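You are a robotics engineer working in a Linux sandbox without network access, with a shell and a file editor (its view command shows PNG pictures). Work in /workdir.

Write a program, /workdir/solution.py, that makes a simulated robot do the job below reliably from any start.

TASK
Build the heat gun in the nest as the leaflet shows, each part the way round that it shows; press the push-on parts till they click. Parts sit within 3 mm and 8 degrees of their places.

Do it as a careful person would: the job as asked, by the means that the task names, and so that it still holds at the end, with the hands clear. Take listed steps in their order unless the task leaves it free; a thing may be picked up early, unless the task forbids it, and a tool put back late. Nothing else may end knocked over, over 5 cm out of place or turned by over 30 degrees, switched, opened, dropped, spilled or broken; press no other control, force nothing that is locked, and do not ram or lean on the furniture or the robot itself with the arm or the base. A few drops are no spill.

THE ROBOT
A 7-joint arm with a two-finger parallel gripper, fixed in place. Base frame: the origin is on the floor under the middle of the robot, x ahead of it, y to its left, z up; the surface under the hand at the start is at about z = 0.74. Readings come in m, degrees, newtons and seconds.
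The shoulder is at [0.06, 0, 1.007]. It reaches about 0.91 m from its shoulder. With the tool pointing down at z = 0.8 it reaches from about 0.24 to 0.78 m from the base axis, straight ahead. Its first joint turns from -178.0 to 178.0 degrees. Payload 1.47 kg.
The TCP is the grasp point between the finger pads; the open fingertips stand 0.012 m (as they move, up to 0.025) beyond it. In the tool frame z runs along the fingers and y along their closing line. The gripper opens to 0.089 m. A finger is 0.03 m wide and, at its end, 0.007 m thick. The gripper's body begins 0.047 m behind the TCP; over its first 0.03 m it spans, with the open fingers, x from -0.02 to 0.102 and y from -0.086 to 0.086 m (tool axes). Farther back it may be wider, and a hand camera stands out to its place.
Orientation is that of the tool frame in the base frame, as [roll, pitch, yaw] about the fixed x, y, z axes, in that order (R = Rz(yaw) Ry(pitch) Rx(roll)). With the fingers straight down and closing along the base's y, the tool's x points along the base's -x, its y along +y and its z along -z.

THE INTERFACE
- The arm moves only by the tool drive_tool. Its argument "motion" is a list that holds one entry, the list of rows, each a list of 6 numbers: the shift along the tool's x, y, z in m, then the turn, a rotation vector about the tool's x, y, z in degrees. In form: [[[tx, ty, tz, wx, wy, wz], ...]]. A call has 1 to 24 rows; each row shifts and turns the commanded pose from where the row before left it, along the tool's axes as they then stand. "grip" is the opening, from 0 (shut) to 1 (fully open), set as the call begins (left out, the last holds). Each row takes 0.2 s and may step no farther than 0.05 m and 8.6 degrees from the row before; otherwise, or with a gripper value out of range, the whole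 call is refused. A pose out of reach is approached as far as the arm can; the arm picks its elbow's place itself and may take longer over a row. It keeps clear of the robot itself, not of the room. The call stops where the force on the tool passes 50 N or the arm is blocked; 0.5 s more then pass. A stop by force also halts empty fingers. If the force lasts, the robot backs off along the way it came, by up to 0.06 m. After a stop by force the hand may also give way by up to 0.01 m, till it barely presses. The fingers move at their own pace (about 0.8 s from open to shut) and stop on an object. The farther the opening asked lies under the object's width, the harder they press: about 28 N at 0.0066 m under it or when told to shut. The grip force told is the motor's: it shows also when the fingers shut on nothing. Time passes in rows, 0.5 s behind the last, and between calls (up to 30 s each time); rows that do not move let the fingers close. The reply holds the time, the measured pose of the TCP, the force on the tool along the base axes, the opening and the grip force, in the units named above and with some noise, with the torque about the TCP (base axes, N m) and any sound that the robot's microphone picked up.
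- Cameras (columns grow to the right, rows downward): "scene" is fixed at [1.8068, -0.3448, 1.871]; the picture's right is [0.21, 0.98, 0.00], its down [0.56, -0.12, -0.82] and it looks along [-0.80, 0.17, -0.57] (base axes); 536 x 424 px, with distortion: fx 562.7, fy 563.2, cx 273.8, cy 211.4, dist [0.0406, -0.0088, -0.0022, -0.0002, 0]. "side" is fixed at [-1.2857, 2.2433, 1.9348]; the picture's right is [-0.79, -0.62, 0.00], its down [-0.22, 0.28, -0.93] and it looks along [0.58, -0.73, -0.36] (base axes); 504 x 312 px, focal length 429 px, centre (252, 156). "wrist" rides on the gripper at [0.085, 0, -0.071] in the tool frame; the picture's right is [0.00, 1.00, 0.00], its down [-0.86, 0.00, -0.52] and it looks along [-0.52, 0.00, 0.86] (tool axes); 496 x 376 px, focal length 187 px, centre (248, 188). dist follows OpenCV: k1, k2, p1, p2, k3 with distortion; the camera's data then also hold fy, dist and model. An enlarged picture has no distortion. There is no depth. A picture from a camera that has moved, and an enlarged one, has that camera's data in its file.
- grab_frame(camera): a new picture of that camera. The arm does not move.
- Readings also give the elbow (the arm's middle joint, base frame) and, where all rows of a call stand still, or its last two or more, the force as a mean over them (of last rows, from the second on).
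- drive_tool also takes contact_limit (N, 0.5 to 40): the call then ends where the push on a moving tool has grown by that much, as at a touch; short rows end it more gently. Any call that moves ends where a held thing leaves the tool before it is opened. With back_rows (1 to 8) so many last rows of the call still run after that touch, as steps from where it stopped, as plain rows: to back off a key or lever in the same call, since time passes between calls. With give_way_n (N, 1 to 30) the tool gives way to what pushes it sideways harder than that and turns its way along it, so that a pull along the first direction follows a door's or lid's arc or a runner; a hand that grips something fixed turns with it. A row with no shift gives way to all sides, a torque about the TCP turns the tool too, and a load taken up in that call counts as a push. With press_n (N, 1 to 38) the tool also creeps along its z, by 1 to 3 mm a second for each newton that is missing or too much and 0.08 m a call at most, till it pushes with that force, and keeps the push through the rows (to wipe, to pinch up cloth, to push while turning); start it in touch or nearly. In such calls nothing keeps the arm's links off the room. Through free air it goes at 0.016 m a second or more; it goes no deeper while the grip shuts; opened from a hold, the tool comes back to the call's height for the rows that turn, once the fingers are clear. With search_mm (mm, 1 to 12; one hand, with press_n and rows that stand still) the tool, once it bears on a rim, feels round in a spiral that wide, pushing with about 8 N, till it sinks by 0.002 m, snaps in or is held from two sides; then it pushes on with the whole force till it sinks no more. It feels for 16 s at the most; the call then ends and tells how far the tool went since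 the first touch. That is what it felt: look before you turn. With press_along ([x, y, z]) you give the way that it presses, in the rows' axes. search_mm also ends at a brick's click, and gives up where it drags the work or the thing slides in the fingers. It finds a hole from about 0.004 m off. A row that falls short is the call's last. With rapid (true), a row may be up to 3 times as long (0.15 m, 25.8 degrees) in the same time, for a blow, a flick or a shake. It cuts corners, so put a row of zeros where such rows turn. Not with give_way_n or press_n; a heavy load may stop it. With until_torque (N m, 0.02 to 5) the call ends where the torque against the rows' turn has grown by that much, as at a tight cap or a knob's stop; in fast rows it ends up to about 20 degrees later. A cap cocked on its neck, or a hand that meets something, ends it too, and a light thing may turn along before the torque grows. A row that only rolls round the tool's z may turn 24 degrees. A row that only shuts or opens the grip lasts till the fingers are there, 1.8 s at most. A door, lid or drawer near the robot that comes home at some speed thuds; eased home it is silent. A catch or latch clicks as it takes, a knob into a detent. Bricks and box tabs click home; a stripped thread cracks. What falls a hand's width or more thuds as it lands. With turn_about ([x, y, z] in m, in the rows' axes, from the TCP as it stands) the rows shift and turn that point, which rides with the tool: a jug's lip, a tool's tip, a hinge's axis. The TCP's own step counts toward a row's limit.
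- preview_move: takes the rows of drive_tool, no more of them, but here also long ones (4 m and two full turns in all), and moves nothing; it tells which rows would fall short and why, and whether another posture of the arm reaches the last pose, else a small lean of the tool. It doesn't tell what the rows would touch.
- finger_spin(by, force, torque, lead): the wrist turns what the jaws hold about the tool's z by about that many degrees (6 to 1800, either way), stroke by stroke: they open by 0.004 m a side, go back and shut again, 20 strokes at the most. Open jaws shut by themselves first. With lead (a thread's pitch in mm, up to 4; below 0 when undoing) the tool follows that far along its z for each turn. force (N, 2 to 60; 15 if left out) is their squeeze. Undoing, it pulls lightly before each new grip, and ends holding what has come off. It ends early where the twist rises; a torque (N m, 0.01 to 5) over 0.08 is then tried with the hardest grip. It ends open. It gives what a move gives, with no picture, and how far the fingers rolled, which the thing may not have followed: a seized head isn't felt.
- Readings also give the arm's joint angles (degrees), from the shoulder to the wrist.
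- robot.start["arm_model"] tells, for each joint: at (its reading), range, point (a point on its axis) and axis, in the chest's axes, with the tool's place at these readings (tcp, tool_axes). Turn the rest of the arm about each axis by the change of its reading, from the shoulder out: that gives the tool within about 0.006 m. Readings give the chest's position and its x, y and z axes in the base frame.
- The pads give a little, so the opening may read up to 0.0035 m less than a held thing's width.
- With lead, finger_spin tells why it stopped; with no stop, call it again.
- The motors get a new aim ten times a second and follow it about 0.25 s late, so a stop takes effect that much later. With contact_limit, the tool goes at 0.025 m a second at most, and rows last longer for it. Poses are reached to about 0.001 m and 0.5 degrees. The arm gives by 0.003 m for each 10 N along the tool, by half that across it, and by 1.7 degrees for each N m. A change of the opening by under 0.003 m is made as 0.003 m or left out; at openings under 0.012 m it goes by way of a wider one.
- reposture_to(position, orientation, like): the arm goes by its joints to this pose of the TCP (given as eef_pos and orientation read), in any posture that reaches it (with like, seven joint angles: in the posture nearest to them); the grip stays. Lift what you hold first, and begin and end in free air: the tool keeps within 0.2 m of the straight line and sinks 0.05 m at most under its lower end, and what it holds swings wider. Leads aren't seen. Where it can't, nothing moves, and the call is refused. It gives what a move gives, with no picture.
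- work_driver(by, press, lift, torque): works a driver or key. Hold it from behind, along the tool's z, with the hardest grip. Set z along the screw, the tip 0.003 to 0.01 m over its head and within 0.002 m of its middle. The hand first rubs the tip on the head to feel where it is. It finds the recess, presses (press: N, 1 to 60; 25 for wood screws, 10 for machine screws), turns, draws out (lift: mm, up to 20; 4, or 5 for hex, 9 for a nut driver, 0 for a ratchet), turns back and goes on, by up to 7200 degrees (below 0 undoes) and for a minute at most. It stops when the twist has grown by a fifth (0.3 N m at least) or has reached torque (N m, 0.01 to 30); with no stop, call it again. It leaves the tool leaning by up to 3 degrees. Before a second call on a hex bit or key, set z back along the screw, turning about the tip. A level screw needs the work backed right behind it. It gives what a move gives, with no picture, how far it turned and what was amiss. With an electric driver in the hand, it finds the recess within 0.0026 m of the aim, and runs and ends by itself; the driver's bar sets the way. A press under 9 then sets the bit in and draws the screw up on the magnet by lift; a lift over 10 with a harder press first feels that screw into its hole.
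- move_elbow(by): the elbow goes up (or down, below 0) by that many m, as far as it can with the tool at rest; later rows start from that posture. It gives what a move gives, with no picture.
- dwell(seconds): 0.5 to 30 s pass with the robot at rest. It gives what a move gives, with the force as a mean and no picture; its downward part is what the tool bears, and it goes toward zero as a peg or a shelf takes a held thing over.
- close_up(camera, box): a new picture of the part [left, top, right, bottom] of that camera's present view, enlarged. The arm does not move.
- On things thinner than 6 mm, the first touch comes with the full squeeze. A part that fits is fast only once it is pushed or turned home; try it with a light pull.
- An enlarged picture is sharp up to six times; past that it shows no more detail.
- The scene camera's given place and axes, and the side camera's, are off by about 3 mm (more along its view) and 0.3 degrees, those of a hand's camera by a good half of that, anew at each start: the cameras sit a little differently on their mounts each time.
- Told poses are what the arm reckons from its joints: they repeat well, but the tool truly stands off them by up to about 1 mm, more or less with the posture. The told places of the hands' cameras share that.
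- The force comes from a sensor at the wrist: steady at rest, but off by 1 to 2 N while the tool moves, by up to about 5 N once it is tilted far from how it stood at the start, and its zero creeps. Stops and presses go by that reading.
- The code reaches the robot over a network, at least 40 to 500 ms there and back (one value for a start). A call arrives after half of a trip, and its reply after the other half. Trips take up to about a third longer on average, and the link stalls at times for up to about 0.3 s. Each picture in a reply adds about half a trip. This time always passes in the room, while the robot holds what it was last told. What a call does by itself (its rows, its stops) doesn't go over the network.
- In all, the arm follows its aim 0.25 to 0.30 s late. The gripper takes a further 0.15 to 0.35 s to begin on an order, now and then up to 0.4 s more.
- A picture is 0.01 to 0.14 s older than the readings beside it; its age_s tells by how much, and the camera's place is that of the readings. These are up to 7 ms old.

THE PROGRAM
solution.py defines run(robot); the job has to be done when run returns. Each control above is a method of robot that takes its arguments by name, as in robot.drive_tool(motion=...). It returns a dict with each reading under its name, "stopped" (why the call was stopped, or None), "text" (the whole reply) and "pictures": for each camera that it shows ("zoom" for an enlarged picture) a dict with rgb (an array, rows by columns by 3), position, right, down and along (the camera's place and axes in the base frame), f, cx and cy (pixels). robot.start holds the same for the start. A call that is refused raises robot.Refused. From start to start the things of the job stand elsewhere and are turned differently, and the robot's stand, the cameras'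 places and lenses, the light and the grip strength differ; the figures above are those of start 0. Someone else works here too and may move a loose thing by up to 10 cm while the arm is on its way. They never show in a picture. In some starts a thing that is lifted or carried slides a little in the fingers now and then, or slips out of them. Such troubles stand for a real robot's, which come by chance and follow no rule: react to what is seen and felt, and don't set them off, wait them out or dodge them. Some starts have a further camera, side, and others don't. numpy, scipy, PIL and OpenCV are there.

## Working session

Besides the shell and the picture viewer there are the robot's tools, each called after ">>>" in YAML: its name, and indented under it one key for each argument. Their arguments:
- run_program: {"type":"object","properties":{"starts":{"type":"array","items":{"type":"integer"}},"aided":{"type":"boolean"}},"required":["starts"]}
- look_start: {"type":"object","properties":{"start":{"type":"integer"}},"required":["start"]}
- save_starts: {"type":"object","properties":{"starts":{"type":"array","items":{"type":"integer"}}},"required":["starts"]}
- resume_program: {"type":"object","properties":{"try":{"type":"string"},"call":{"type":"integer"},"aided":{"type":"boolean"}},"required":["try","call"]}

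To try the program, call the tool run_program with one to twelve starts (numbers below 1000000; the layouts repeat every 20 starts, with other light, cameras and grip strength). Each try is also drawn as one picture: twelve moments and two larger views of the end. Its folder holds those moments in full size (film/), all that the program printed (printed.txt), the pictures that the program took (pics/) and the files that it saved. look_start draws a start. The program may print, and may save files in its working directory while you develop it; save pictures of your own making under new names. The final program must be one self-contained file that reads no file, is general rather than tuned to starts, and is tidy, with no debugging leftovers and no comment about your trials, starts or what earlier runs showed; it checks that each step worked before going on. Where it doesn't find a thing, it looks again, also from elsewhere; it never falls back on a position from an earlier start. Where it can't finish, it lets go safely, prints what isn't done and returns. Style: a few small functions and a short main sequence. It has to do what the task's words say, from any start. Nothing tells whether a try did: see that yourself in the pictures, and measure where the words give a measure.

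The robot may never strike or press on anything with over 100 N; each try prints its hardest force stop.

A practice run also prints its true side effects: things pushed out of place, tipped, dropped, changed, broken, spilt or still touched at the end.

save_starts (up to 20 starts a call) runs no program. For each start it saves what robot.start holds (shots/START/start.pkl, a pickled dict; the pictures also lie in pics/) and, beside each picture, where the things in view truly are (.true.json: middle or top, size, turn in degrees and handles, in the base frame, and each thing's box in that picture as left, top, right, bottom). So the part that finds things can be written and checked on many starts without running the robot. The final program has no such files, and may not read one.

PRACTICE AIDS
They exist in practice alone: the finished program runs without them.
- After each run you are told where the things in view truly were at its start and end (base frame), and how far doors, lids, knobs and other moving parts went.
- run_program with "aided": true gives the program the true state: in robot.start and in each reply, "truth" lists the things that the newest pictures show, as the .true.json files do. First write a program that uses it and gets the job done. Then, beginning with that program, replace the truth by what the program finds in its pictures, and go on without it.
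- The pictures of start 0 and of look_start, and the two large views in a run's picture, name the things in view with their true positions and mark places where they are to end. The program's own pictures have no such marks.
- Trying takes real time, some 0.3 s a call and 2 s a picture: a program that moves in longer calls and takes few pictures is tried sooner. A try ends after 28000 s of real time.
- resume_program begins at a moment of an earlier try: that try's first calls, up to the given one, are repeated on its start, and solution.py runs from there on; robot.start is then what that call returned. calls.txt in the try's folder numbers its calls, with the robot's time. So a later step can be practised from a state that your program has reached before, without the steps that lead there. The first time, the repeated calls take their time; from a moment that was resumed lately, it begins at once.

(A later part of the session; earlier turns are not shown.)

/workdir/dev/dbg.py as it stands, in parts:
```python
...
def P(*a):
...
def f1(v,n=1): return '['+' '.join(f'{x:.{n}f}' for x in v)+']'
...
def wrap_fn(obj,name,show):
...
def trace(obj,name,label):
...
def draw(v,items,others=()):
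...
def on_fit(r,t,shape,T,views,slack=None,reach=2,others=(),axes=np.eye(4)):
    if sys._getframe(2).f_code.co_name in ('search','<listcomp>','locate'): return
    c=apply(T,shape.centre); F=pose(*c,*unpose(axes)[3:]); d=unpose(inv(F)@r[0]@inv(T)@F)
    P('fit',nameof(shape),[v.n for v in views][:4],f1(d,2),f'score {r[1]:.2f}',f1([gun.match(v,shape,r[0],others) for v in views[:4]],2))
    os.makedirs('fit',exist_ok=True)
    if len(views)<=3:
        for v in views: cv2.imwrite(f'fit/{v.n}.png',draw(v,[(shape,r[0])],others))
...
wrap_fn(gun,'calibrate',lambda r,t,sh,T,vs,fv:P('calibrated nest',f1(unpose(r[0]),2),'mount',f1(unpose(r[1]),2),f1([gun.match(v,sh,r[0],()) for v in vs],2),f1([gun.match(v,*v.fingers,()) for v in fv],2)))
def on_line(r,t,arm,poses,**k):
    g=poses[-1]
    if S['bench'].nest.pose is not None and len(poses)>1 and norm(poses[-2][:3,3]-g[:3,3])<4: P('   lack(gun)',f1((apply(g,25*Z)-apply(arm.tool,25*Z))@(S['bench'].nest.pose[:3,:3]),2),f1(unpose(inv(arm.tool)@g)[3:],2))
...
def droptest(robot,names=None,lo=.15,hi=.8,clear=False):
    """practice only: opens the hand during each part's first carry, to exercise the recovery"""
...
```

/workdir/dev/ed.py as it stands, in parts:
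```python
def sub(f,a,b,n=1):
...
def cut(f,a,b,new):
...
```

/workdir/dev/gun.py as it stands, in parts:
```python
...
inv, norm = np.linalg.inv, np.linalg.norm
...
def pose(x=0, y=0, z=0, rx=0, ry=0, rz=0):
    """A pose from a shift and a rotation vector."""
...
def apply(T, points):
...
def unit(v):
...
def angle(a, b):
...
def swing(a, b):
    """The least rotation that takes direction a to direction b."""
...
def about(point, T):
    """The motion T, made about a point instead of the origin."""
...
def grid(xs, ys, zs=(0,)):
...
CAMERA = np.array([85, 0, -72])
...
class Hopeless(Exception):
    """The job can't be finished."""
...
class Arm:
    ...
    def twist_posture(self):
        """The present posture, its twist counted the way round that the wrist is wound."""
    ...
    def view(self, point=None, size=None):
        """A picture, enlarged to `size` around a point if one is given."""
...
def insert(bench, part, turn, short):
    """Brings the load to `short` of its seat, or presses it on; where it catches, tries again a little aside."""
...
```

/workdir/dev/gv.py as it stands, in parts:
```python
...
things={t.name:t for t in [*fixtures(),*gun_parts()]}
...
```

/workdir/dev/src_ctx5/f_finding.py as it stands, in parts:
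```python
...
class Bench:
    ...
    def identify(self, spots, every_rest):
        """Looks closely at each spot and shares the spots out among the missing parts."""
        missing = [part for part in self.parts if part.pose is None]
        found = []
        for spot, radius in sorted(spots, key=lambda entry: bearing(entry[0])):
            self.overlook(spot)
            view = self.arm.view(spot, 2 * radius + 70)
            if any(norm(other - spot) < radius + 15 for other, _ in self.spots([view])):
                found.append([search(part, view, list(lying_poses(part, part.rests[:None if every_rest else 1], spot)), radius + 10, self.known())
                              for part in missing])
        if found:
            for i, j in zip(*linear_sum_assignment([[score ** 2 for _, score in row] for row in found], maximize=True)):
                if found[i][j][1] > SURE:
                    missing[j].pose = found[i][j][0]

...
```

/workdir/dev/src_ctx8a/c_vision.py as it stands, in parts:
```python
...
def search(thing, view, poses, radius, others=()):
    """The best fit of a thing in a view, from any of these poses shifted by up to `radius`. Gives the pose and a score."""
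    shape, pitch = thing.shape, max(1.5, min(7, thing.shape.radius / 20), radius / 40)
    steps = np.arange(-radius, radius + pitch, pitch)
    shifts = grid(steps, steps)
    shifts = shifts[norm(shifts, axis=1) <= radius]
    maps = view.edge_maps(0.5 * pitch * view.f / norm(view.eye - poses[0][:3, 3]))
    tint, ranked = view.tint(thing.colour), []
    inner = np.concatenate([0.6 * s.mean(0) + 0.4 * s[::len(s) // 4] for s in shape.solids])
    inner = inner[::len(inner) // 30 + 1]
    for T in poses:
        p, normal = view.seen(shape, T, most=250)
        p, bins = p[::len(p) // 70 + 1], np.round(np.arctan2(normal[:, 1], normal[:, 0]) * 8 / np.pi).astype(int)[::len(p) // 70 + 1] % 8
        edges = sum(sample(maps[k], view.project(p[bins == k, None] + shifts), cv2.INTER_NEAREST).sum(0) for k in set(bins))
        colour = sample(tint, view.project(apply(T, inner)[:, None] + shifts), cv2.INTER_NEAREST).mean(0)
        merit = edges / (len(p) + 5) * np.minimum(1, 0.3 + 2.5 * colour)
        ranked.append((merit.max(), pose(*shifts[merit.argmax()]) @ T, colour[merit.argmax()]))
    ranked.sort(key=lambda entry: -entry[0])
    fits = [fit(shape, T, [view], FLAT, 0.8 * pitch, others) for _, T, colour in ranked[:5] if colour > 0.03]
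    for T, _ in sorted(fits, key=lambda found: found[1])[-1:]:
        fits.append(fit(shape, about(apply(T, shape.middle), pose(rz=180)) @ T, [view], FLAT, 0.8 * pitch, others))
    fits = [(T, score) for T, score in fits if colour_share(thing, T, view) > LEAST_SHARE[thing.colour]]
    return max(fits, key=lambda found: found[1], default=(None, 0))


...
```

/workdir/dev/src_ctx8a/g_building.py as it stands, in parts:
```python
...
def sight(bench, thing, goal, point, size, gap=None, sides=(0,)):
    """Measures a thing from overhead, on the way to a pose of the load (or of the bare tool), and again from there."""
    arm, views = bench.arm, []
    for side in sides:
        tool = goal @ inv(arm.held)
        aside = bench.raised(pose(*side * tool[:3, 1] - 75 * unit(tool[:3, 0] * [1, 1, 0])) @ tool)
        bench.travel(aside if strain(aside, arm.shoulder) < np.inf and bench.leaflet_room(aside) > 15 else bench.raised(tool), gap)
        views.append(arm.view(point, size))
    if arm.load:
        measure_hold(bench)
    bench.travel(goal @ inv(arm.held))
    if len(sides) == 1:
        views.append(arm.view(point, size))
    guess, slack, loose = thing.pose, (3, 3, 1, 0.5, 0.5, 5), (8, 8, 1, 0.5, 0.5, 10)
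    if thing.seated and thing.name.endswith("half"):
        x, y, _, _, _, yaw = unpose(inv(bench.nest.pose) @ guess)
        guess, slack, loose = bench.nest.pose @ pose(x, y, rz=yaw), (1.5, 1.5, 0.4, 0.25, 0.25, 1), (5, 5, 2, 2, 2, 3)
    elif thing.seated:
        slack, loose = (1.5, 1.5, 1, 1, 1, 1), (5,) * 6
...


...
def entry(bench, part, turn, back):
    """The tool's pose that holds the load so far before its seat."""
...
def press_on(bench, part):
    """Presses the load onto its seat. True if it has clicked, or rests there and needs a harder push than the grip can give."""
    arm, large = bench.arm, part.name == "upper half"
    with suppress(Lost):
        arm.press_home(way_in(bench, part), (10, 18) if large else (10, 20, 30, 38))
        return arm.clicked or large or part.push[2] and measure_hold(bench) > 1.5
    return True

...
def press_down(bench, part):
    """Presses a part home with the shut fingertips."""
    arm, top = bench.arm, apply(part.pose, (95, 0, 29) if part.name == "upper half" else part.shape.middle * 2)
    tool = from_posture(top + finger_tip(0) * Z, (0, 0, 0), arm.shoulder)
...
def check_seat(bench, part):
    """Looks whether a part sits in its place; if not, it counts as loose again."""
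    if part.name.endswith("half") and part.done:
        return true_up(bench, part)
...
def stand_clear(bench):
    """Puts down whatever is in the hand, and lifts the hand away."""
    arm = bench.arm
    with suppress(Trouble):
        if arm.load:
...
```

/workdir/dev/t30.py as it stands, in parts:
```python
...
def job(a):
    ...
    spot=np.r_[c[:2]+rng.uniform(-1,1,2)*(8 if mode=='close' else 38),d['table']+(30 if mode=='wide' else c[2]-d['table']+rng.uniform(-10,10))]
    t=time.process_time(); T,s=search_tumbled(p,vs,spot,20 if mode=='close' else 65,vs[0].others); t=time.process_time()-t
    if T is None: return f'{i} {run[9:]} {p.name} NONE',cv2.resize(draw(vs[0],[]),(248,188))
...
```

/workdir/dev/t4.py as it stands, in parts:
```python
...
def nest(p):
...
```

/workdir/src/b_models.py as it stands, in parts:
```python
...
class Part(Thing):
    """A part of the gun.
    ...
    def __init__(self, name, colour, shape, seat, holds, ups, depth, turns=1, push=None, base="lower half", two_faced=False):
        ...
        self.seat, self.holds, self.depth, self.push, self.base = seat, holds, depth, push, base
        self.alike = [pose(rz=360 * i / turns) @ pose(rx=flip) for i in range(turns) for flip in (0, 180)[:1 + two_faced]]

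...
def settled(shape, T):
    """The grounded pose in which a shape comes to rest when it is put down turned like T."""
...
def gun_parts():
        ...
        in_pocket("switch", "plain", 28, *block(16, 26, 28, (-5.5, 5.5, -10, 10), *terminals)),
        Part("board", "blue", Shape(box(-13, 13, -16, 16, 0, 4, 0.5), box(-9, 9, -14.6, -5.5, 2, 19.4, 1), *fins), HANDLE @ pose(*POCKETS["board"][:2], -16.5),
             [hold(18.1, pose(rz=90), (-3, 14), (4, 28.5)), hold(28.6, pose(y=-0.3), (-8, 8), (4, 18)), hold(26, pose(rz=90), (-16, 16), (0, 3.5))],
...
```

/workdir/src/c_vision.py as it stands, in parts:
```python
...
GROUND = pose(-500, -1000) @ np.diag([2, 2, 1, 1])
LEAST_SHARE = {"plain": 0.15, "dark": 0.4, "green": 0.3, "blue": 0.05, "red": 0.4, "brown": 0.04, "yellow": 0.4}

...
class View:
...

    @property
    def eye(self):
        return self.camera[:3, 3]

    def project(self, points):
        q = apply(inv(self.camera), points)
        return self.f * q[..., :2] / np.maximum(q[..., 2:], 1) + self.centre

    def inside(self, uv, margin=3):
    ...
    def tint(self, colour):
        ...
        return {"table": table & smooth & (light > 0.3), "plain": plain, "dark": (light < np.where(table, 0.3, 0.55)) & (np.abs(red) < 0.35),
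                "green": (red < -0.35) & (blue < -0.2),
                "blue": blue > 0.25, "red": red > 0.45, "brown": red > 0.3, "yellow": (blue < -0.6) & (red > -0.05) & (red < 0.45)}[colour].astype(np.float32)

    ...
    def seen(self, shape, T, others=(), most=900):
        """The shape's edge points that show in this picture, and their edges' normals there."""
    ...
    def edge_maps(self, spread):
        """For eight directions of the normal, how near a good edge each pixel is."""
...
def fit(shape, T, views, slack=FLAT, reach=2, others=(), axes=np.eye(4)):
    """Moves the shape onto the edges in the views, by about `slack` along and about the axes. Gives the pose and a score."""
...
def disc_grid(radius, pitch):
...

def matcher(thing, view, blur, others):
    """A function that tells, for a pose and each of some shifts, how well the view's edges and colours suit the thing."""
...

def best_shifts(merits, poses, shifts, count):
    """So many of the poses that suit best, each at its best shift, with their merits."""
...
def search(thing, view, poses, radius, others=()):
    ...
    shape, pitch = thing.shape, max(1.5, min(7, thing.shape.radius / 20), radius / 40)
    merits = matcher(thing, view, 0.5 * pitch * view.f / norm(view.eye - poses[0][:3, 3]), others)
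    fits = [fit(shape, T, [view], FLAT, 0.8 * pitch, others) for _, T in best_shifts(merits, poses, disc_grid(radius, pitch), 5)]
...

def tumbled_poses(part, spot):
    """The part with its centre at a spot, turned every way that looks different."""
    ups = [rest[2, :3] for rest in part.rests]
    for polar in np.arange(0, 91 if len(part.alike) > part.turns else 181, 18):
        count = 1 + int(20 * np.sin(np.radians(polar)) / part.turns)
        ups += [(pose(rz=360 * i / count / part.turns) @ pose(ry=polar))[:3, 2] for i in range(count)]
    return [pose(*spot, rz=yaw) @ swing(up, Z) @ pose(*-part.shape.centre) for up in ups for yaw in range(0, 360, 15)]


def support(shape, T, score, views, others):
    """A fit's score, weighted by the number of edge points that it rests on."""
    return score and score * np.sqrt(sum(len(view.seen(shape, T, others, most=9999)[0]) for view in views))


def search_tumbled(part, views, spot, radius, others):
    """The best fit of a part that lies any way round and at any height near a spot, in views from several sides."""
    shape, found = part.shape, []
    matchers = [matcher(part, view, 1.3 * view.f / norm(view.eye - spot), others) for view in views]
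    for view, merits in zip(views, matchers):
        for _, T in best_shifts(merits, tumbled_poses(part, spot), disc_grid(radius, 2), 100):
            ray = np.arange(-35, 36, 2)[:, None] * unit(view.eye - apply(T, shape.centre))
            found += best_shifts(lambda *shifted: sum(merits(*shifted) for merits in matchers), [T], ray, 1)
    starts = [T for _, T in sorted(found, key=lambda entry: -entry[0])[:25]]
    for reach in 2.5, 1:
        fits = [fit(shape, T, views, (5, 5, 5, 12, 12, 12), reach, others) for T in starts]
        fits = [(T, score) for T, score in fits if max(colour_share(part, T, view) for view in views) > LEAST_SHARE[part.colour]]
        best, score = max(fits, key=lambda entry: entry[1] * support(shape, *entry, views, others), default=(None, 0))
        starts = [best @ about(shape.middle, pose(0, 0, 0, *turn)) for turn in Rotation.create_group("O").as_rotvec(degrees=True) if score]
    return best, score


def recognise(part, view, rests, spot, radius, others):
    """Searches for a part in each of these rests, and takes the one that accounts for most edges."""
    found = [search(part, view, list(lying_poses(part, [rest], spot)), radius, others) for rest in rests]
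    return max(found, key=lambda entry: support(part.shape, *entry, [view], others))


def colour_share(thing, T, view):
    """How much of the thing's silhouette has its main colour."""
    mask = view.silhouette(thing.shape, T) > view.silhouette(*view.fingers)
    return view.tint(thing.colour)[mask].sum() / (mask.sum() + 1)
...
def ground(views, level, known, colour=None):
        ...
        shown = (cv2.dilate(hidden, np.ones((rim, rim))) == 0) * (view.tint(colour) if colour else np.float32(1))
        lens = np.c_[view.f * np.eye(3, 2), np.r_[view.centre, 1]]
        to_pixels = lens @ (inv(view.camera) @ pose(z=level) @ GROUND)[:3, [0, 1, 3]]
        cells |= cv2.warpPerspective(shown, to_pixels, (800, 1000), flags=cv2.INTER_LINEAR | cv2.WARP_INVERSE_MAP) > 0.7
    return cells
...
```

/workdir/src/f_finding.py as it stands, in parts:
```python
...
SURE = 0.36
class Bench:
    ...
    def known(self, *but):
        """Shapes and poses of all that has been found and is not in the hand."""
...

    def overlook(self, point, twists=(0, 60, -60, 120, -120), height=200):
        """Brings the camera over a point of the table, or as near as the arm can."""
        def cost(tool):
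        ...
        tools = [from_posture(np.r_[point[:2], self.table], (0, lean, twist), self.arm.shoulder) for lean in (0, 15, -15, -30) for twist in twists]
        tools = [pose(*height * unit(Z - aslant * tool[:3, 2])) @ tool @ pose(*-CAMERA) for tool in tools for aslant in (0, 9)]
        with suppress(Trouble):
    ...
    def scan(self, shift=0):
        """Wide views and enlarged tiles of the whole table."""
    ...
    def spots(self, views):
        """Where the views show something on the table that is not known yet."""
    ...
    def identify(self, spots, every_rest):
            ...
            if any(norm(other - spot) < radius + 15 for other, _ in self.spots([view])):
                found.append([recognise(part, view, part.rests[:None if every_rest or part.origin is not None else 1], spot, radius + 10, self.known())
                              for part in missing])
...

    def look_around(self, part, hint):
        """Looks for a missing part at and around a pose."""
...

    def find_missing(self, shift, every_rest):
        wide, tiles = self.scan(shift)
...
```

```bash
cd /workdir && pkill -f t30.py; cp -r src dev/src_ctx9a && python - <<'E'
import sys; sys.path.insert(0,'dev')
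from ed import *
cut('src/c_vision.py','def matcher(','def best_shifts(','''def matcher(thing, view, blur):
    """A function that tells, for a pose and each of some shifts, how well the view's edges and colours suit the thing."""
    def merits(T, shifts):
        def values(image, points):
            x, y, z = apply(to_pixels, points).T.astype(np.float32)[:, :, None] + moves[:, None]
            return cv2.remap(image, x / z, y / z, cv2.INTER_NEAREST).sum(0)

        moves = (to_pixels[:, :3] @ shifts.T).astype(np.float32)
        p, normal = view.seen(thing.shape, T, most=250)
        p, normal = p[::len(p) // 70 + 1], normal[::len(p) // 70 + 1]
        bins = np.round(np.arctan2(normal[:, 1], normal[:, 0]) * 8 / np.pi).astype(int) % 8
        edges, colour = sum(values(maps[k], p[bins == k]) for k in set(bins)), values(tint, apply(T, inner)) / len(inner)
        return edges / (len(p) + 5) * np.minimum(1, 0.3 + 2.5 * colour) * (colour > 0.03)

    maps, tint, to_pixels = view.edge_maps(blur), view.tint(thing.colour), view.projection
    inner = np.concatenate([0.6 * s.mean(0) + 0.4 * s[::len(s) // 4] for s in thing.shape.solids])
    inner = inner[::len(inner) // 30 + 1]
    return merits


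''')
sub('src/c_vision.py','''    def project(self, points):
        q = apply(inv(self.camera), points)
        return self.f * q[..., :2] / np.maximum(q[..., 2:], 1) + self.centre
''','''    @property
    def projection(self):
        return np.c_[self.f * np.eye(3, 2), np.r_[self.centre, 1]] @ inv(self.camera)[:3]

    def project(self, points):
        q = apply(inv(self.camera), points)
        return self.f * q[..., :2] / np.maximum(q[..., 2:], 1) + self.centre
''')
sub('src/c_vision.py','''        lens = np.c_[view.f * np.eye(3, 2), np.r_[view.centre, 1]]
        to_pixels = lens @ (inv(view.camera) @ pose(z=level) @ GROUND)[:3, [0, 1, 3]]
''','''        to_pixels = (view.projection @ pose(z=level) @ GROUND)[:, [0, 1, 3]]
''')
sub('src/c_vision.py',"poses[0][:3, 3]), others)","poses[0][:3, 3]))")
sub('src/c_vision.py','''    shape, found = part.shape, []
    matchers = [matcher(part, view, 1.3 * view.f / norm(view.eye - spot), others) for view in views]
''','''    shape, pitch, found = part.shape, max(2, radius / 22), []
    matchers = [matcher(part, view, 0.65 * pitch * view.f / norm(view.eye - spot)) for view in views]
''')
sub('src/c_vision.py',"disc_grid(radius, 2), 100)","disc_grid(radius, pitch), 100)")
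E
OMP_NUM_THREADS=1 timeout 570 python dev/t30.py wide $(seq 0 21)
```

```text
0 19 air grille s0.66 err 1.9 tilt 168/12 17s 
1 19 heat shield s0.71 err 1.0 tilt 100/100 20s 
2 19 inlet s0.65 err 1.2 tilt 0/0 41s 
6 19 nozzle s0.53 err 1.0 tilt 109/110 20s 
7 41 heat shield s0.73 err 0.5 tilt 101/99 19s 
8 41 cutout s0.73 err 0.6 tilt 90/90 31s 
9 41 fan wheel s0.69 err 0.7 tilt 178/180 22s 
10 41 switch s0.66 err 1.4 tilt 90/90 26s 
11 41 inlet s0.69 err 0.8 tilt 2/0 38s 
12 41 trigger s0.64 err 0.7 tilt 89/90 37s 
13 43 board NONE
14 43 nozzle s0.67 err 1.0 tilt 121/121 19s 
15 43 switch s0.69 err 1.8 tilt 35/36 31s 
17 43 grip pad s0.67 err 0.7 tilt 177/180 30s 
18 43 fan wheel s0.74 err 0.9 tilt 2/0 24s 
19 43 inlet s0.70 err 0.7 tilt 92/90 36s 
20 45 heat shield s0.70 err 1.4 tilt 108/109 22s 
21 45 cutout s0.68 err 0.7 tilt 88/90 23s 
```

```bash
cd /workdir && OMP_NUM_THREADS=1 timeout 570 python dev/t30.py wide 13 $(seq 22 44)
```

```text
13 43 board NONE
22 45 grip pad s0.66 err 0.3 tilt 56/56 34s 
24 45 capacitor s0.79 err 1.1 tilt 90/90 20s 
25 45 fan wheel s0.77 err 1.0 tilt 165/164 30s 
27 46 grip pad s0.69 err 1.4 tilt 13/12 31s 
29 46 trigger s0.63 err 0.6 tilt 179/180 46s 
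30 46 fan wheel s0.73 err 0.8 tilt 88/88 39s 
31 46 knob s0.80 err 0.6 tilt 131/131 14s 
32 46 board s0.36 err 2.9 tilt 33/99 50s tilt
33 46 cutout s0.69 err 1.4 tilt 0/0 30s 
34 48 switch s0.69 err 0.8 tilt 140/141 17s 
35 48 nozzle s0.69 err 88.8 tilt 153/111 9s BAD
36 48 trigger s0.68 err 1.1 tilt 89/90 21s 
37 48 fan wheel s0.77 err 1.5 tilt 9/9 13s 
38 48 motor s0.62 err 2.5 tilt 47/48 9s 
39 53 capacitor s0.75 err 0.9 tilt 87/97 13s tilt
40 53 fan wheel s0.68 err 14.7 tilt 164/87 13s BAD
41 53 nozzle s0.60 err 54.4 tilt 109/109 11s BAD
42 53 cutout s0.64 err 0.8 tilt 0/0 16s 
43 53 inlet s0.79 err 0.9 tilt 88/90 22s 
```

View /workdir/v/a.png

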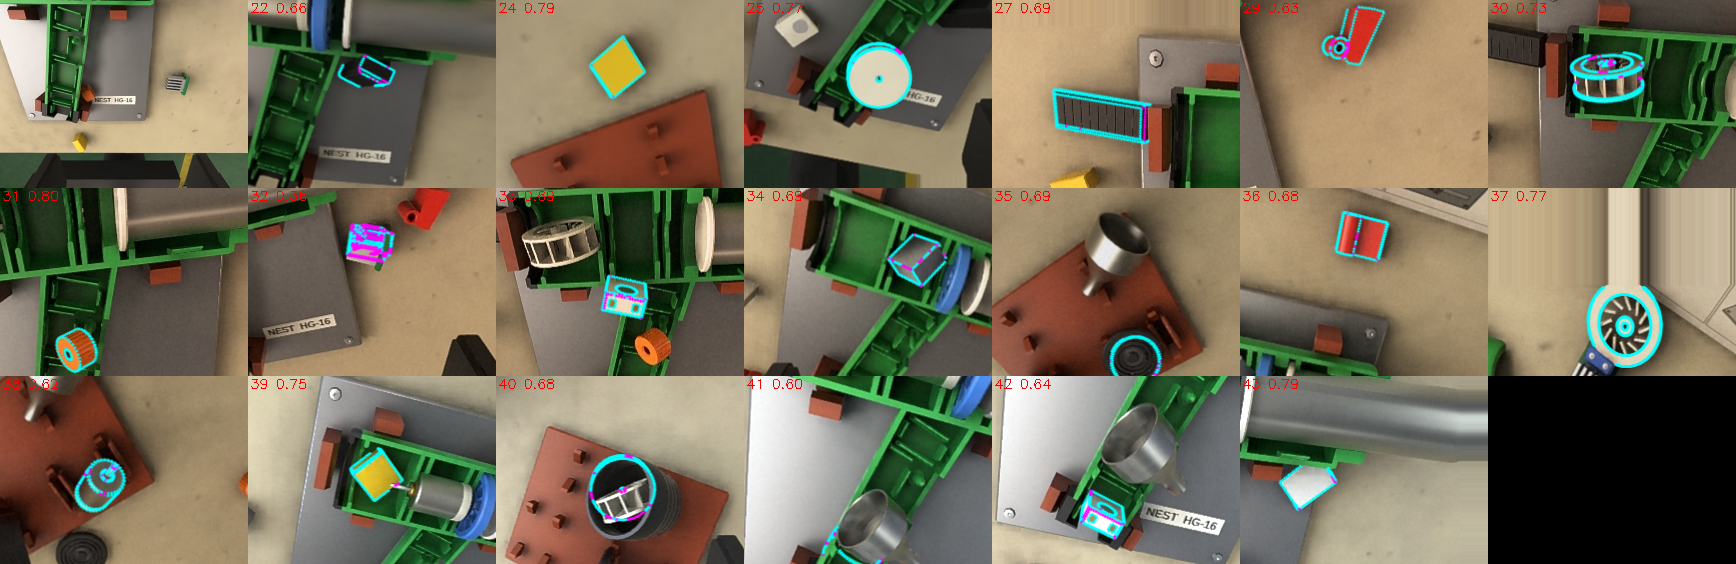

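```bash
cd /workdir && python - <<'E'
import sys; sys.path.insert(0,'dev')
from ed import *
cut('src/c_vision.py','def tumbled_poses(','def recognise(','''def tumbled_poses(part, spot):
    """The part with its centre at a spot, turned every way that looks different; a housing half only leans."""
    step, ups = min(18, 1000 / part.shape.radius), [rest[2, :3] for rest in part.rests]
    for polar in np.arange(0, 30 if part.large else 91 if len(part.alike) > part.turns else 181, step):
        count = 1 + int(360 / step * np.sin(np.radians(polar)) / part.turns)
        ups += [(pose(rz=360 * i / count / part.turns) @ pose(ry=polar))[:3, 2] for i in range(count)]
    return [pose(*spot, rz=yaw) @ swing(up, Z) @ pose(*-part.shape.centre) for up in ups for yaw in np.arange(0, 360, step / 1.2)]


def tumbled_guesses(part, views, spot, radius):
    """Likely poses of a part that lies any way round and at any height near a spot, from views from several sides."""
    pitch, found = max(2, radius / 22, part.shape.radius / 30), []
    matchers = [matcher(part, view, 0.65 * pitch * view.f / norm(view.eye - spot)) for view in views]
    for view, merits in zip(views, matchers):
        for _, T in best_shifts(merits, tumbled_poses(part, spot), disc_grid(radius + 10, pitch), 100):
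            ray = np.arange(-40, 41, 2)[:, None] * unit(view.eye - apply(T, part.shape.centre))
            found += best_shifts(lambda *shifted: sum(merits(*shifted) for merits in matchers), [T], ray, 1)
    return [T for _, T in sorted(found, key=lambda entry: -entry[0])[:25]]


def edge_count(shape, T, views, others):
    return sum(len(view.seen(shape, T, others, most=9999)[0]) for view in views)


def support(shape, T, score, views, others):
    """A fit's score, weighted by the number of edge points that it rests on."""
    return score and score * np.sqrt(edge_count(shape, T, views, others))


def fit_tumbled(part, views, guesses, others):
    """The best free fit from any of the guesses, or of that one turned over. What is mostly hidden scores low."""
    shape, turns = part.shape, Rotation.create_group("O").as_rotvec(degrees=True)
    for reach in max(2.5, shape.radius / 20), 1:
        fits = [fit(shape, T, views, (5, 5, 5, 12, 12, 12), reach, others) for T in guesses if T is not None]
        fits = [(T, score) for T, score in fits if score and max(colour_share(part, T, view) for view in views) > LEAST_SHARE[part.colour]]
        if not fits:
            return None, 0
        best, score = max(fits, key=lambda entry: entry[1] * support(shape, *entry, views, others))
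        guesses = [best] if part.large else [best @ about(shape.middle, pose(0, 0, 0, *turn)) for turn in turns]
    return best, score * min(1, 2 * edge_count(shape, best, views, others) / edge_count(shape, best, views, ()))


''')
sub('src/c_vision.py','"blue": 0.05,','"blue": 0.05, "mixed": 0.2,')
sub('src/c_vision.py','''                "green": (red < -0.35) & (blue < -0.2),
''','''                "green": (red < -0.35) & (blue < -0.2), "mixed": ~table & (red < 0.2),
''')
sub('src/b_models.py','Part("board", "blue"','Part("board", "mixed"')
sub('src/b_models.py','''        self.alike = [''','''        self.large = shape.radius > 100
        self.alike = [''')
sub('src/f_finding.py','''    def overlook(self, point, twists=(0, 60, -60, 120, -120), height=200):
        """Brings the camera over a point of the table, or as near as the arm can."""''','''    def overlook(self, point, twists=(0, 60, -60, 120, -120), height=200, aside=0):
        """Brings the camera over a point of the table, or so far aside of it, as well as the arm can."""''')
sub('src/f_finding.py',"@ tool @ pose(*-CAMERA) for tool in tools","@ tool @ pose(*aside * X - CAMERA) for tool in tools")
cut('src/f_finding.py','    def look_around(','    def find_missing(','''    def examine(self, part, spot, radius, hint):
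        """Looks from four sides how a part lies near a spot, be it askew or on top of others. None if it is not there."""
        views, reach, others = [], part.shape.radius + radius, self.known()
        for twist in np.array([135, 45, -45, -135]) * np.sign(self.arm.twist_posture()[2] + 0.1):
            self.overlook(spot, [twist], 170 + reach, 90)
            views.append(self.arm.view(spot, 2 * reach + 10))
        flat, _ = recognise(part, views[1], part.rests, np.r_[spot[:2], self.table], radius, others)
        T, score = fit_tumbled(part, views, [hint, flat], others)
        if score < (1.3 if part.large else 1.8) * SURE:
            T, score = fit_tumbled(part, views, [T, *tumbled_guesses(part, views, spot, radius)], others)
        if radius > 15 and not part.large and score > 0.9 * SURE:
            return self.examine(part, apply(T, part.shape.centre), 15, T)
        return T if score > 1.2 * SURE else None

    def leads(self, part, hints):
        """Spots near which a lost part may lie, each with a radius; the likeliest come first."""
        def strays(views, point):
            return sorted([(spot + 15 * Z, radius) for spot, radius in self.spots(views)], key=lambda entry: norm(entry[0] - point))[:4]

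        for middle in [apply(hint, part.shape.centre) for hint in hints]:
            self.overlook(middle, height=200 + part.shape.radius)
            yield from strays([self.arm.view(middle, 2 * part.shape.radius + 240)], middle)
            yield np.r_[middle[:2], self.table + 35], 65
        for shift in 0, 15:
            yield from strays(self.scan(shift)[1], middle)
            for spot in *apply(self.nest.pose, grid((30, 140), (10, -80, -160), (-20,))), *apply(self.rack.pose, grid((-45, 45), (0,), (25,))):
                yield spot + shift * X, 70

    def find_again(self, part, hints):
        """Looks for a part near the poses where it was last known, and else all over the table, the nest and the rack."""
        was, part.pose = part.pose, None
        try:
            sightings = (self.examine(part, spot, radius, was) for spot, radius in self.leads(part, [was, *hints]))
            found = next((T for T in sightings if T is not None), None)
        finally:
            part.pose = was
        if found is None:
            raise Hopeless(f"the {part.name} is not to be found")
        centre = apply(found, part.shape.centre)
        flat = pose(*centre[:2], self.table) @ settled(part.shape, found)
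        part.seated = part.seated and norm(centre - part.centre) < 12
        self.shift(part, flat if norm(apply(flat - found, part.shape.corners), axis=1).max() < 2.5 else found)

''')
sub('src/f_finding.py','part.rests[:None if every_rest or part.origin is not None else 1]','part.rests[:None if every_rest else 1]')
sub('src/g_building.py','thing.seated and thing.name.endswith("half")','thing.seated and thing.large')
sub('src/g_building.py','part.name.endswith("half") and part.done','part.large and part.done')
sub('src/g_building.py','''    arm, large = bench.arm, part.name == "upper half"
''','''    arm = bench.arm
''')
sub('src/g_building.py','(10, 18) if large else','(10, 18) if part.large else')
sub('src/g_building.py','arm.clicked or large or','arm.clicked or part.large or')
sub('src/g_building.py','(95, 0, 29) if part.name == "upper half" else','(95, 0, 29) if part.large else')
sub('dev/t30.py',"T,s=search_tumbled(p,vs,spot,20 if mode=='close' else 65,vs[0].others)","T,s=fit_tumbled(p,vs,tumbled_guesses(p,vs,spot,15 if mode=='close' else 65),vs[0].others)")
sub('dev/dbg.py',"in ('search','<listcomp>','locate')","in ('search','<listcomp>','locate','fit_tumbled')")
sub('dev/dbg.py',"def on_line(","""def on_tumbled(r,t,part,views,guesses,others):
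    T,s=r; P('tumbled',part.name,[v.n for v in views],len(guesses),f'{t:.0f}s score {s:.2f}',T is not None and (f1(apply(T,part.shape.middle)),f'tilt {angle(T[:3,2],Z):.0f}',f1(T[2,:3],2)))
    os.makedirs('fit',exist_ok=True)
    if T is not None:
        for v in views: cv2.imwrite(f'fit/{v.n}.png',draw(v,[(part.shape,T)],others))
wrap_fn(gun,'fit_tumbled',on_tumbled)
trace(gun.Bench,'examine',lambda b,p,spot,r,h: f'{p.name} {f1(spot,0)} r{r:.0f}')
def on_line(""")
E
python -c "
import sys; sys.path.insert(0,'dev')
from gv import *
for t in things.values(): print(t.name, round(t.shape.radius), hasattr(t,'alike') and len(tumbled_poses(t,0*X)), end='; ')"
OMP_NUM_THREADS=1 timeout 570 python dev/t30.py wide 13 32 35 41; OMP_NUM_THREADS=1 timeout 570 python dev/t30.py close 13 32 35 41
```

```text
leaflet 288 False; nest 164 False; rack 109 False; lower half 130 2337; heater 67 450; vane ring 25 192; motor 36 312; fan wheel 24 336; air grille 25 192; trigger 23 3384; switch 21 1800; board 26 3408; cutout 20 1800; inlet 21 3384; capacitor 20 1800; upper half 138 3960; heat shield 35 336; nozzle 38 312; knob 13 336; grip pad 34 1776; 13 43 board s0.67 err 1.4 tilt 95/95 28s 
32 46 board s0.67 err 1.4 tilt 101/99 31s 
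35 48 nozzle s0.70 err 88.3 tilt 157/111 9s BAD
41 53 nozzle s0.43 err 54.3 tilt 109/109 11s BAD
13 board ['15.7', '0.9', '4.7', '5.4']
35 nozzle ['10.7', '0.4', '0.4', '10.7']
32 board ['11.8', '1.4', '3.6', '3.3']
41 nozzle ['10.9', '0.2', '0.2', '10.9']
13 43 board s0.71 err 0.7 tilt 97/95 23s 
32 46 board s0.61 err 1.0 tilt 100/99 26s 
35 48 nozzle s0.64 err 0.8 tilt 111/111 10s 
41 53 nozzle s0.64 err 0.6 tilt 109/109 12s 
```

View /workdir/v/a.png

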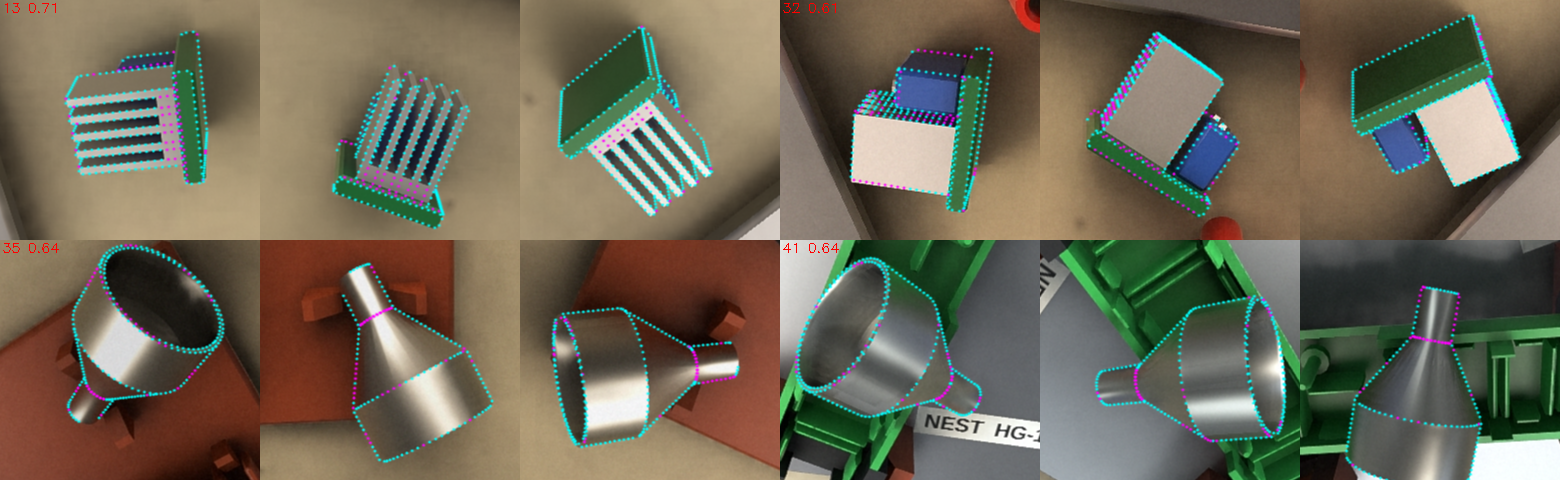

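```bash
cd /workdir && cat > solution.py <<'E'
import sys; sys.path.insert(0,'/workdir/dev')
from dbg import *
def run(robot): droptest(robot,None,lo=.3,hi=.85)
E
cat dev/mk.py
```

```text
"""concatenate src/*.py -> dev/gun.py"""
import glob
open('/workdir/dev/gun.py','w').write(''.join(open(f).read() for f in sorted(glob.glob('/workdir/src/*.py'))))
```

>>> run_program:
  starts: [17,3]
  aided: true

```text
start 17: the program ran to its end; ended at 5400 s after 1928 calls; force stops 0; side effects: hg board on the floor; picture: runs/042_start17/film.png
truly, at the start (base frame, m): lower housing half middle [0.416, -0.12, 0.758], turned -92.0 degrees; air grille middle [0.63, -0.32, 0.774], turned 10.0 degrees; vane ring middle [0.637, -0.363, 0.774], turned 6.0 degrees; heater cartridge middle [0.693, -0.294, 0.772], turned 3.0 degrees; fan motor middle [0.67, 0.072, 0.767], turned 52.0 degrees; ceramic cutout middle [0.329, 0.309, 0.754], turned 172.0 degrees; trigger switch middle [0.395, 0.399, 0.754], turned -75.0 degrees; speed board middle [0.327, 0.042, 0.754], turned -155.0 degrees; block capacitor middle [0.392, 0.451, 0.754], turned -127.0 degrees; mains inlet middle [0.475, 0.274, 0.755], turned 112.0 degrees; trigger middle [0.679, 0.168, 0.751], turned -27.0 degrees; fan wheel middle [0.394, -0.397, 0.748], turned 121.0 degrees; upper housing half middle [0.575, 0.463, 0.759], turned 140.0 degrees; heat shield middle [0.621, -0.253, 0.778], turned -81.0 degrees; spot nozzle middle [0.435, -0.325, 0.755], turned 21.0 degrees; grip pad middle [0.512, -0.433, 0.745], turned -164.0 degrees
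truly, at the end (base frame, m): lower housing half middle [0.492, 0.105, 0.783], turned -90.0 degrees; air grille middle [0.561, 0.193, 0.793], turned 180.0 degrees; mains inlet middle [0.409, 0.144, 0.793], turned 75.0 degrees; trigger middle [0.49, 0.103, 0.793], turned -100.0 degrees; upper housing half middle [0.492, 0.105, 0.813], turned -90.0 degrees; heat shield middle [0.562, 0.002, 0.793], turned 163.0 degrees; spot nozzle middle [0.562, -0.05, 0.792], turned -1.0 degrees; grip pad middle [0.474, 0.127, 0.819], turned -90.0 degrees; heat knob middle [0.562, 0.124, 0.83], turned -47.0 degrees; leaflet middle [0.858, 0.053, 0.873], turned -81.0 degrees

start 3: the program ran to its end; ended at 4073 s after 1534 calls; force stops 0; side effects: none; picture: runs/042_start3/film.png
truly, at the start (base frame, m): lower housing half middle [0.38, -0.175, 0.758], turned -96.0 degrees; air grille middle [0.595, -0.38, 0.774], turned 8.0 degrees; vane ring middle [0.6, -0.424, 0.774], turned 5.0 degrees; heater cartridge middle [0.659, -0.356, 0.772], turned 1.0 degrees; fan motor middle [0.543, -0.118, 0.767], turned -39.0 degrees; ceramic cutout middle [0.377, 0.445, 0.754], turned -146.0 degrees; trigger switch middle [0.439, 0.53, 0.754], turned -33.0 degrees; speed board middle [0.384, 0.389, 0.754], turned -167.0 degrees; block capacitor middle [0.281, 0.085, 0.754], turned 23.0 degrees; mains inlet middle [0.619, 0.163, 0.755], turned 0.0 degrees; trigger middle [0.3, 0.341, 0.751], turned -59.0 degrees; fan wheel middle [0.474, -0.403, 0.748], turned -13.0 degrees; upper housing half middle [0.552, 0.329, 0.759], turned -91.0 degrees; heat shield middle [0.588, -0.314, 0.778], turned -83.0 degrees; spot nozzle middle [0.338, -0.465, 0.755], turned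 -47.0 degrees; grip pad middle [0.321, -0.351, 0.745], turned 50.0 degrees
truly, at the end (base frame, m): lower housing half middle [0.444, 0.055, 0.783], turned -90.0 degrees; air grille middle [0.514, 0.143, 0.793], turned -180.0 degrees; vane ring middle [0.514, 0.051, 0.793], turned 0.0 degrees; heater cartridge middle [0.514, -0.027, 0.794], turned 6.0 degrees; fan motor middle [0.514, 0.086, 0.793], turned 0.0 degrees; ceramic cutout middle [0.473, 0.064, 0.792], turned 75.0 degrees; trigger switch middle [0.449, 0.079, 0.792], turned -105.0 degrees; speed board middle [0.411, 0.081, 0.792], turned -105.0 degrees; block capacitor middle [0.383, 0.088, 0.792], turned -105.0 degrees; mains inlet middle [0.362, 0.094, 0.793], turned -105.0 degrees; trigger middle [0.442, 0.054, 0.793], turned -103.0 degrees; fan wheel middle [0.514, 0.11, 0.793], turned 0.0 degrees; upper housing half middle [0.444, 0.055, 0.813], turned -90.0 degrees; heat shield middle [0.514, -0.047, 0.793], turned 0.0 degrees; spot nozzle middle [0.514, -0.1, 0.792], turned 179.0 degrees; grip pad middle [0.426, 0.077, 0.819], turned 90.0 degrees
```

```bash
cd /workdir && for s in 17 3; do echo "=== $s"; grep -E "RESULT|TESTDROP|!! (build_in|fit|recover|check|drive)|CRASH|== end|left the tool" runs/042_start$s/log.txt | sed 's/^ *//' | cut -c1-110; done
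```

```text
=== 17
TESTDROP lower half row 24/37 gun frame [124 -106 18]
!! build_in the lower half is not where it was
RESULT lower half ok 85
TESTDROP heater row 23/50 gun frame [344 117 -1]
!! build_in the heater is not where it was
RESULT heater ok 61
TESTDROP vane ring row 38/54 gun frame [206 11 60]
!! build_in the vane ring is not where it was
RESULT vane ring ok 94
TESTDROP motor row 31/74 gun frame [137 68 59]
!! build_in the motor is not where it was
!! build_in the motor can't be taken up
!! build_in the motor can't be taken up
RESULT motor ok 141
TESTDROP fan wheel row 25/54 gun frame [499 -147 24]
!! build_in the fan wheel is not where it was
RESULT fan wheel ok 105
TESTDROP air grille row 27/58 gun frame [269 69 27]
!! build_in the air grille is not where it was
RESULT air grille ok 59
TESTDROP trigger row 22/38 gun frame [69 -54 51]
!! build_in the trigger is not where it was
RESULT trigger ok 101
TESTDROP switch row 14/40 gun frame [-81 -106 21]
!! build_in the switch is not where it was
RESULT switch ok 87
TESTDROP board row 20/28 gun frame [63 -180 31]
!! build_in the board is not where it was
!! build_in the board can't be taken up
!! build_in the board can't be taken up
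!! build_in the board can't be taken up
!! build_in the board can't be taken up
!! build_in the board can't be taken up
!! build_in the board can't be taken up
!! build_in the board can't be taken up
!! build_in the board can't be taken up
RESULT board FAILED the board could not be fitted
TESTDROP cutout row 28/42 gun frame [13 -138 36]
!! build_in the cutout is not where it was
RESULT cutout ok 69
TESTDROP inlet row 32/71 gun frame [-6 -76 37]
!! build_in the inlet is not where it was
RESULT inlet ok 92
TESTDROP capacitor row 25/64 gun frame [-134 -159 11]
!! build_in the capacitor is not where it was
RESULT capacitor ok 79
TESTDROP upper half row 34/65 gun frame [-54 -37 49]
!! build_in the upper half is not where it was
RESULT upper half ok 74
TESTDROP heat shield row 22/33 gun frame [258 -10 79]
!! build_in the heat shield is not where it was
RESULT heat shield ok 87
TESTDROP nozzle row 33/49 gun frame [280 -57 52]
!! build_in the nozzle is not where it was
RESULT nozzle ok 63
TESTDROP knob row 37/49 gun frame [182 -62 58]
!! build_in the knob is not where it was
RESULT knob ok 68
TESTDROP grip pad row 21/60 gun frame [359 -3 -25]
!! build_in the grip pad is not where it was
RESULT grip pad ok 62
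== end real 5462s cpu 2892s
=== 3
TESTDROP lower half row 29/42 gun frame [114 -102 27]
!! build_in the lower half is not where it was
RESULT lower half ok 64
TESTDROP motor row 7/24 gun frame [294 4 -7]
!! build_in the motor is not where it was
TESTDROP heater row 35/51 gun frame [202 77 41]
!! build_in the heater is not where it was
RESULT heater ok 115
TESTDROP vane ring row 36/54 gun frame [213 25 60]
!! build_in the vane ring is not where it was
RESULT vane ring ok 65
RESULT motor ok 25
TESTDROP fan wheel row 22/49 gun frame [481 -81 24]
!! build_in the fan wheel is not where it was
RESULT fan wheel ok 92
TESTDROP air grille row 17/59 gun frame [377 98 -3]
!! build_in the air grille is not where it was
RESULT air grille ok 65
TESTDROP trigger row 18/40 gun frame [-49 -147 33]
!! build_in the trigger is not where it was
!! build_in the trigger is not where it was
RESULT trigger ok 157
TESTDROP switch row 54/84 gun frame [-3 -18 53]
!! build_in the switch is not where it was
RESULT switch ok 83
TESTDROP board row 43/53 gun frame [27 -161 30]
!! build_in the board is not where it was
RESULT board ok 78
TESTDROP cutout row 20/57 gun frame [-158 -91 12]
!! build_in the cutout is not where it was
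RESULT cutout ok 71
TESTDROP inlet row 21/57 gun frame [-8 -18 53]
!! build_in the inlet is not where it was
RESULT inlet ok 79
TESTDROP capacitor row 11/28 gun frame [55 -221 21]
!! build_in the capacitor is not where it was
RESULT capacitor ok 74
TESTDROP upper half row 18/31 gun frame [-6 24 51]
!! build_in the upper half is not where it was
RESULT upper half ok 93
TESTDROP heat shield row 19/32 gun frame [273 6 70]
!! build_in the heat shield is not where it was
RESULT heat shield ok 63
TESTDROP nozzle row 35/48 gun frame [272 -46 61]
!! build_in the nozzle is not where it was
RESULT nozzle ok 61
TESTDROP knob row 24/32 gun frame [124 -37 57]
!! build_in the knob is not where it was
RESULT knob ok 202
TESTDROP grip pad row 29/59 gun frame [262 -100 42]
!! build_in the grip pad is not where it was
RESULT grip pad ok 60
== end real 3497s cpu 1658s
```

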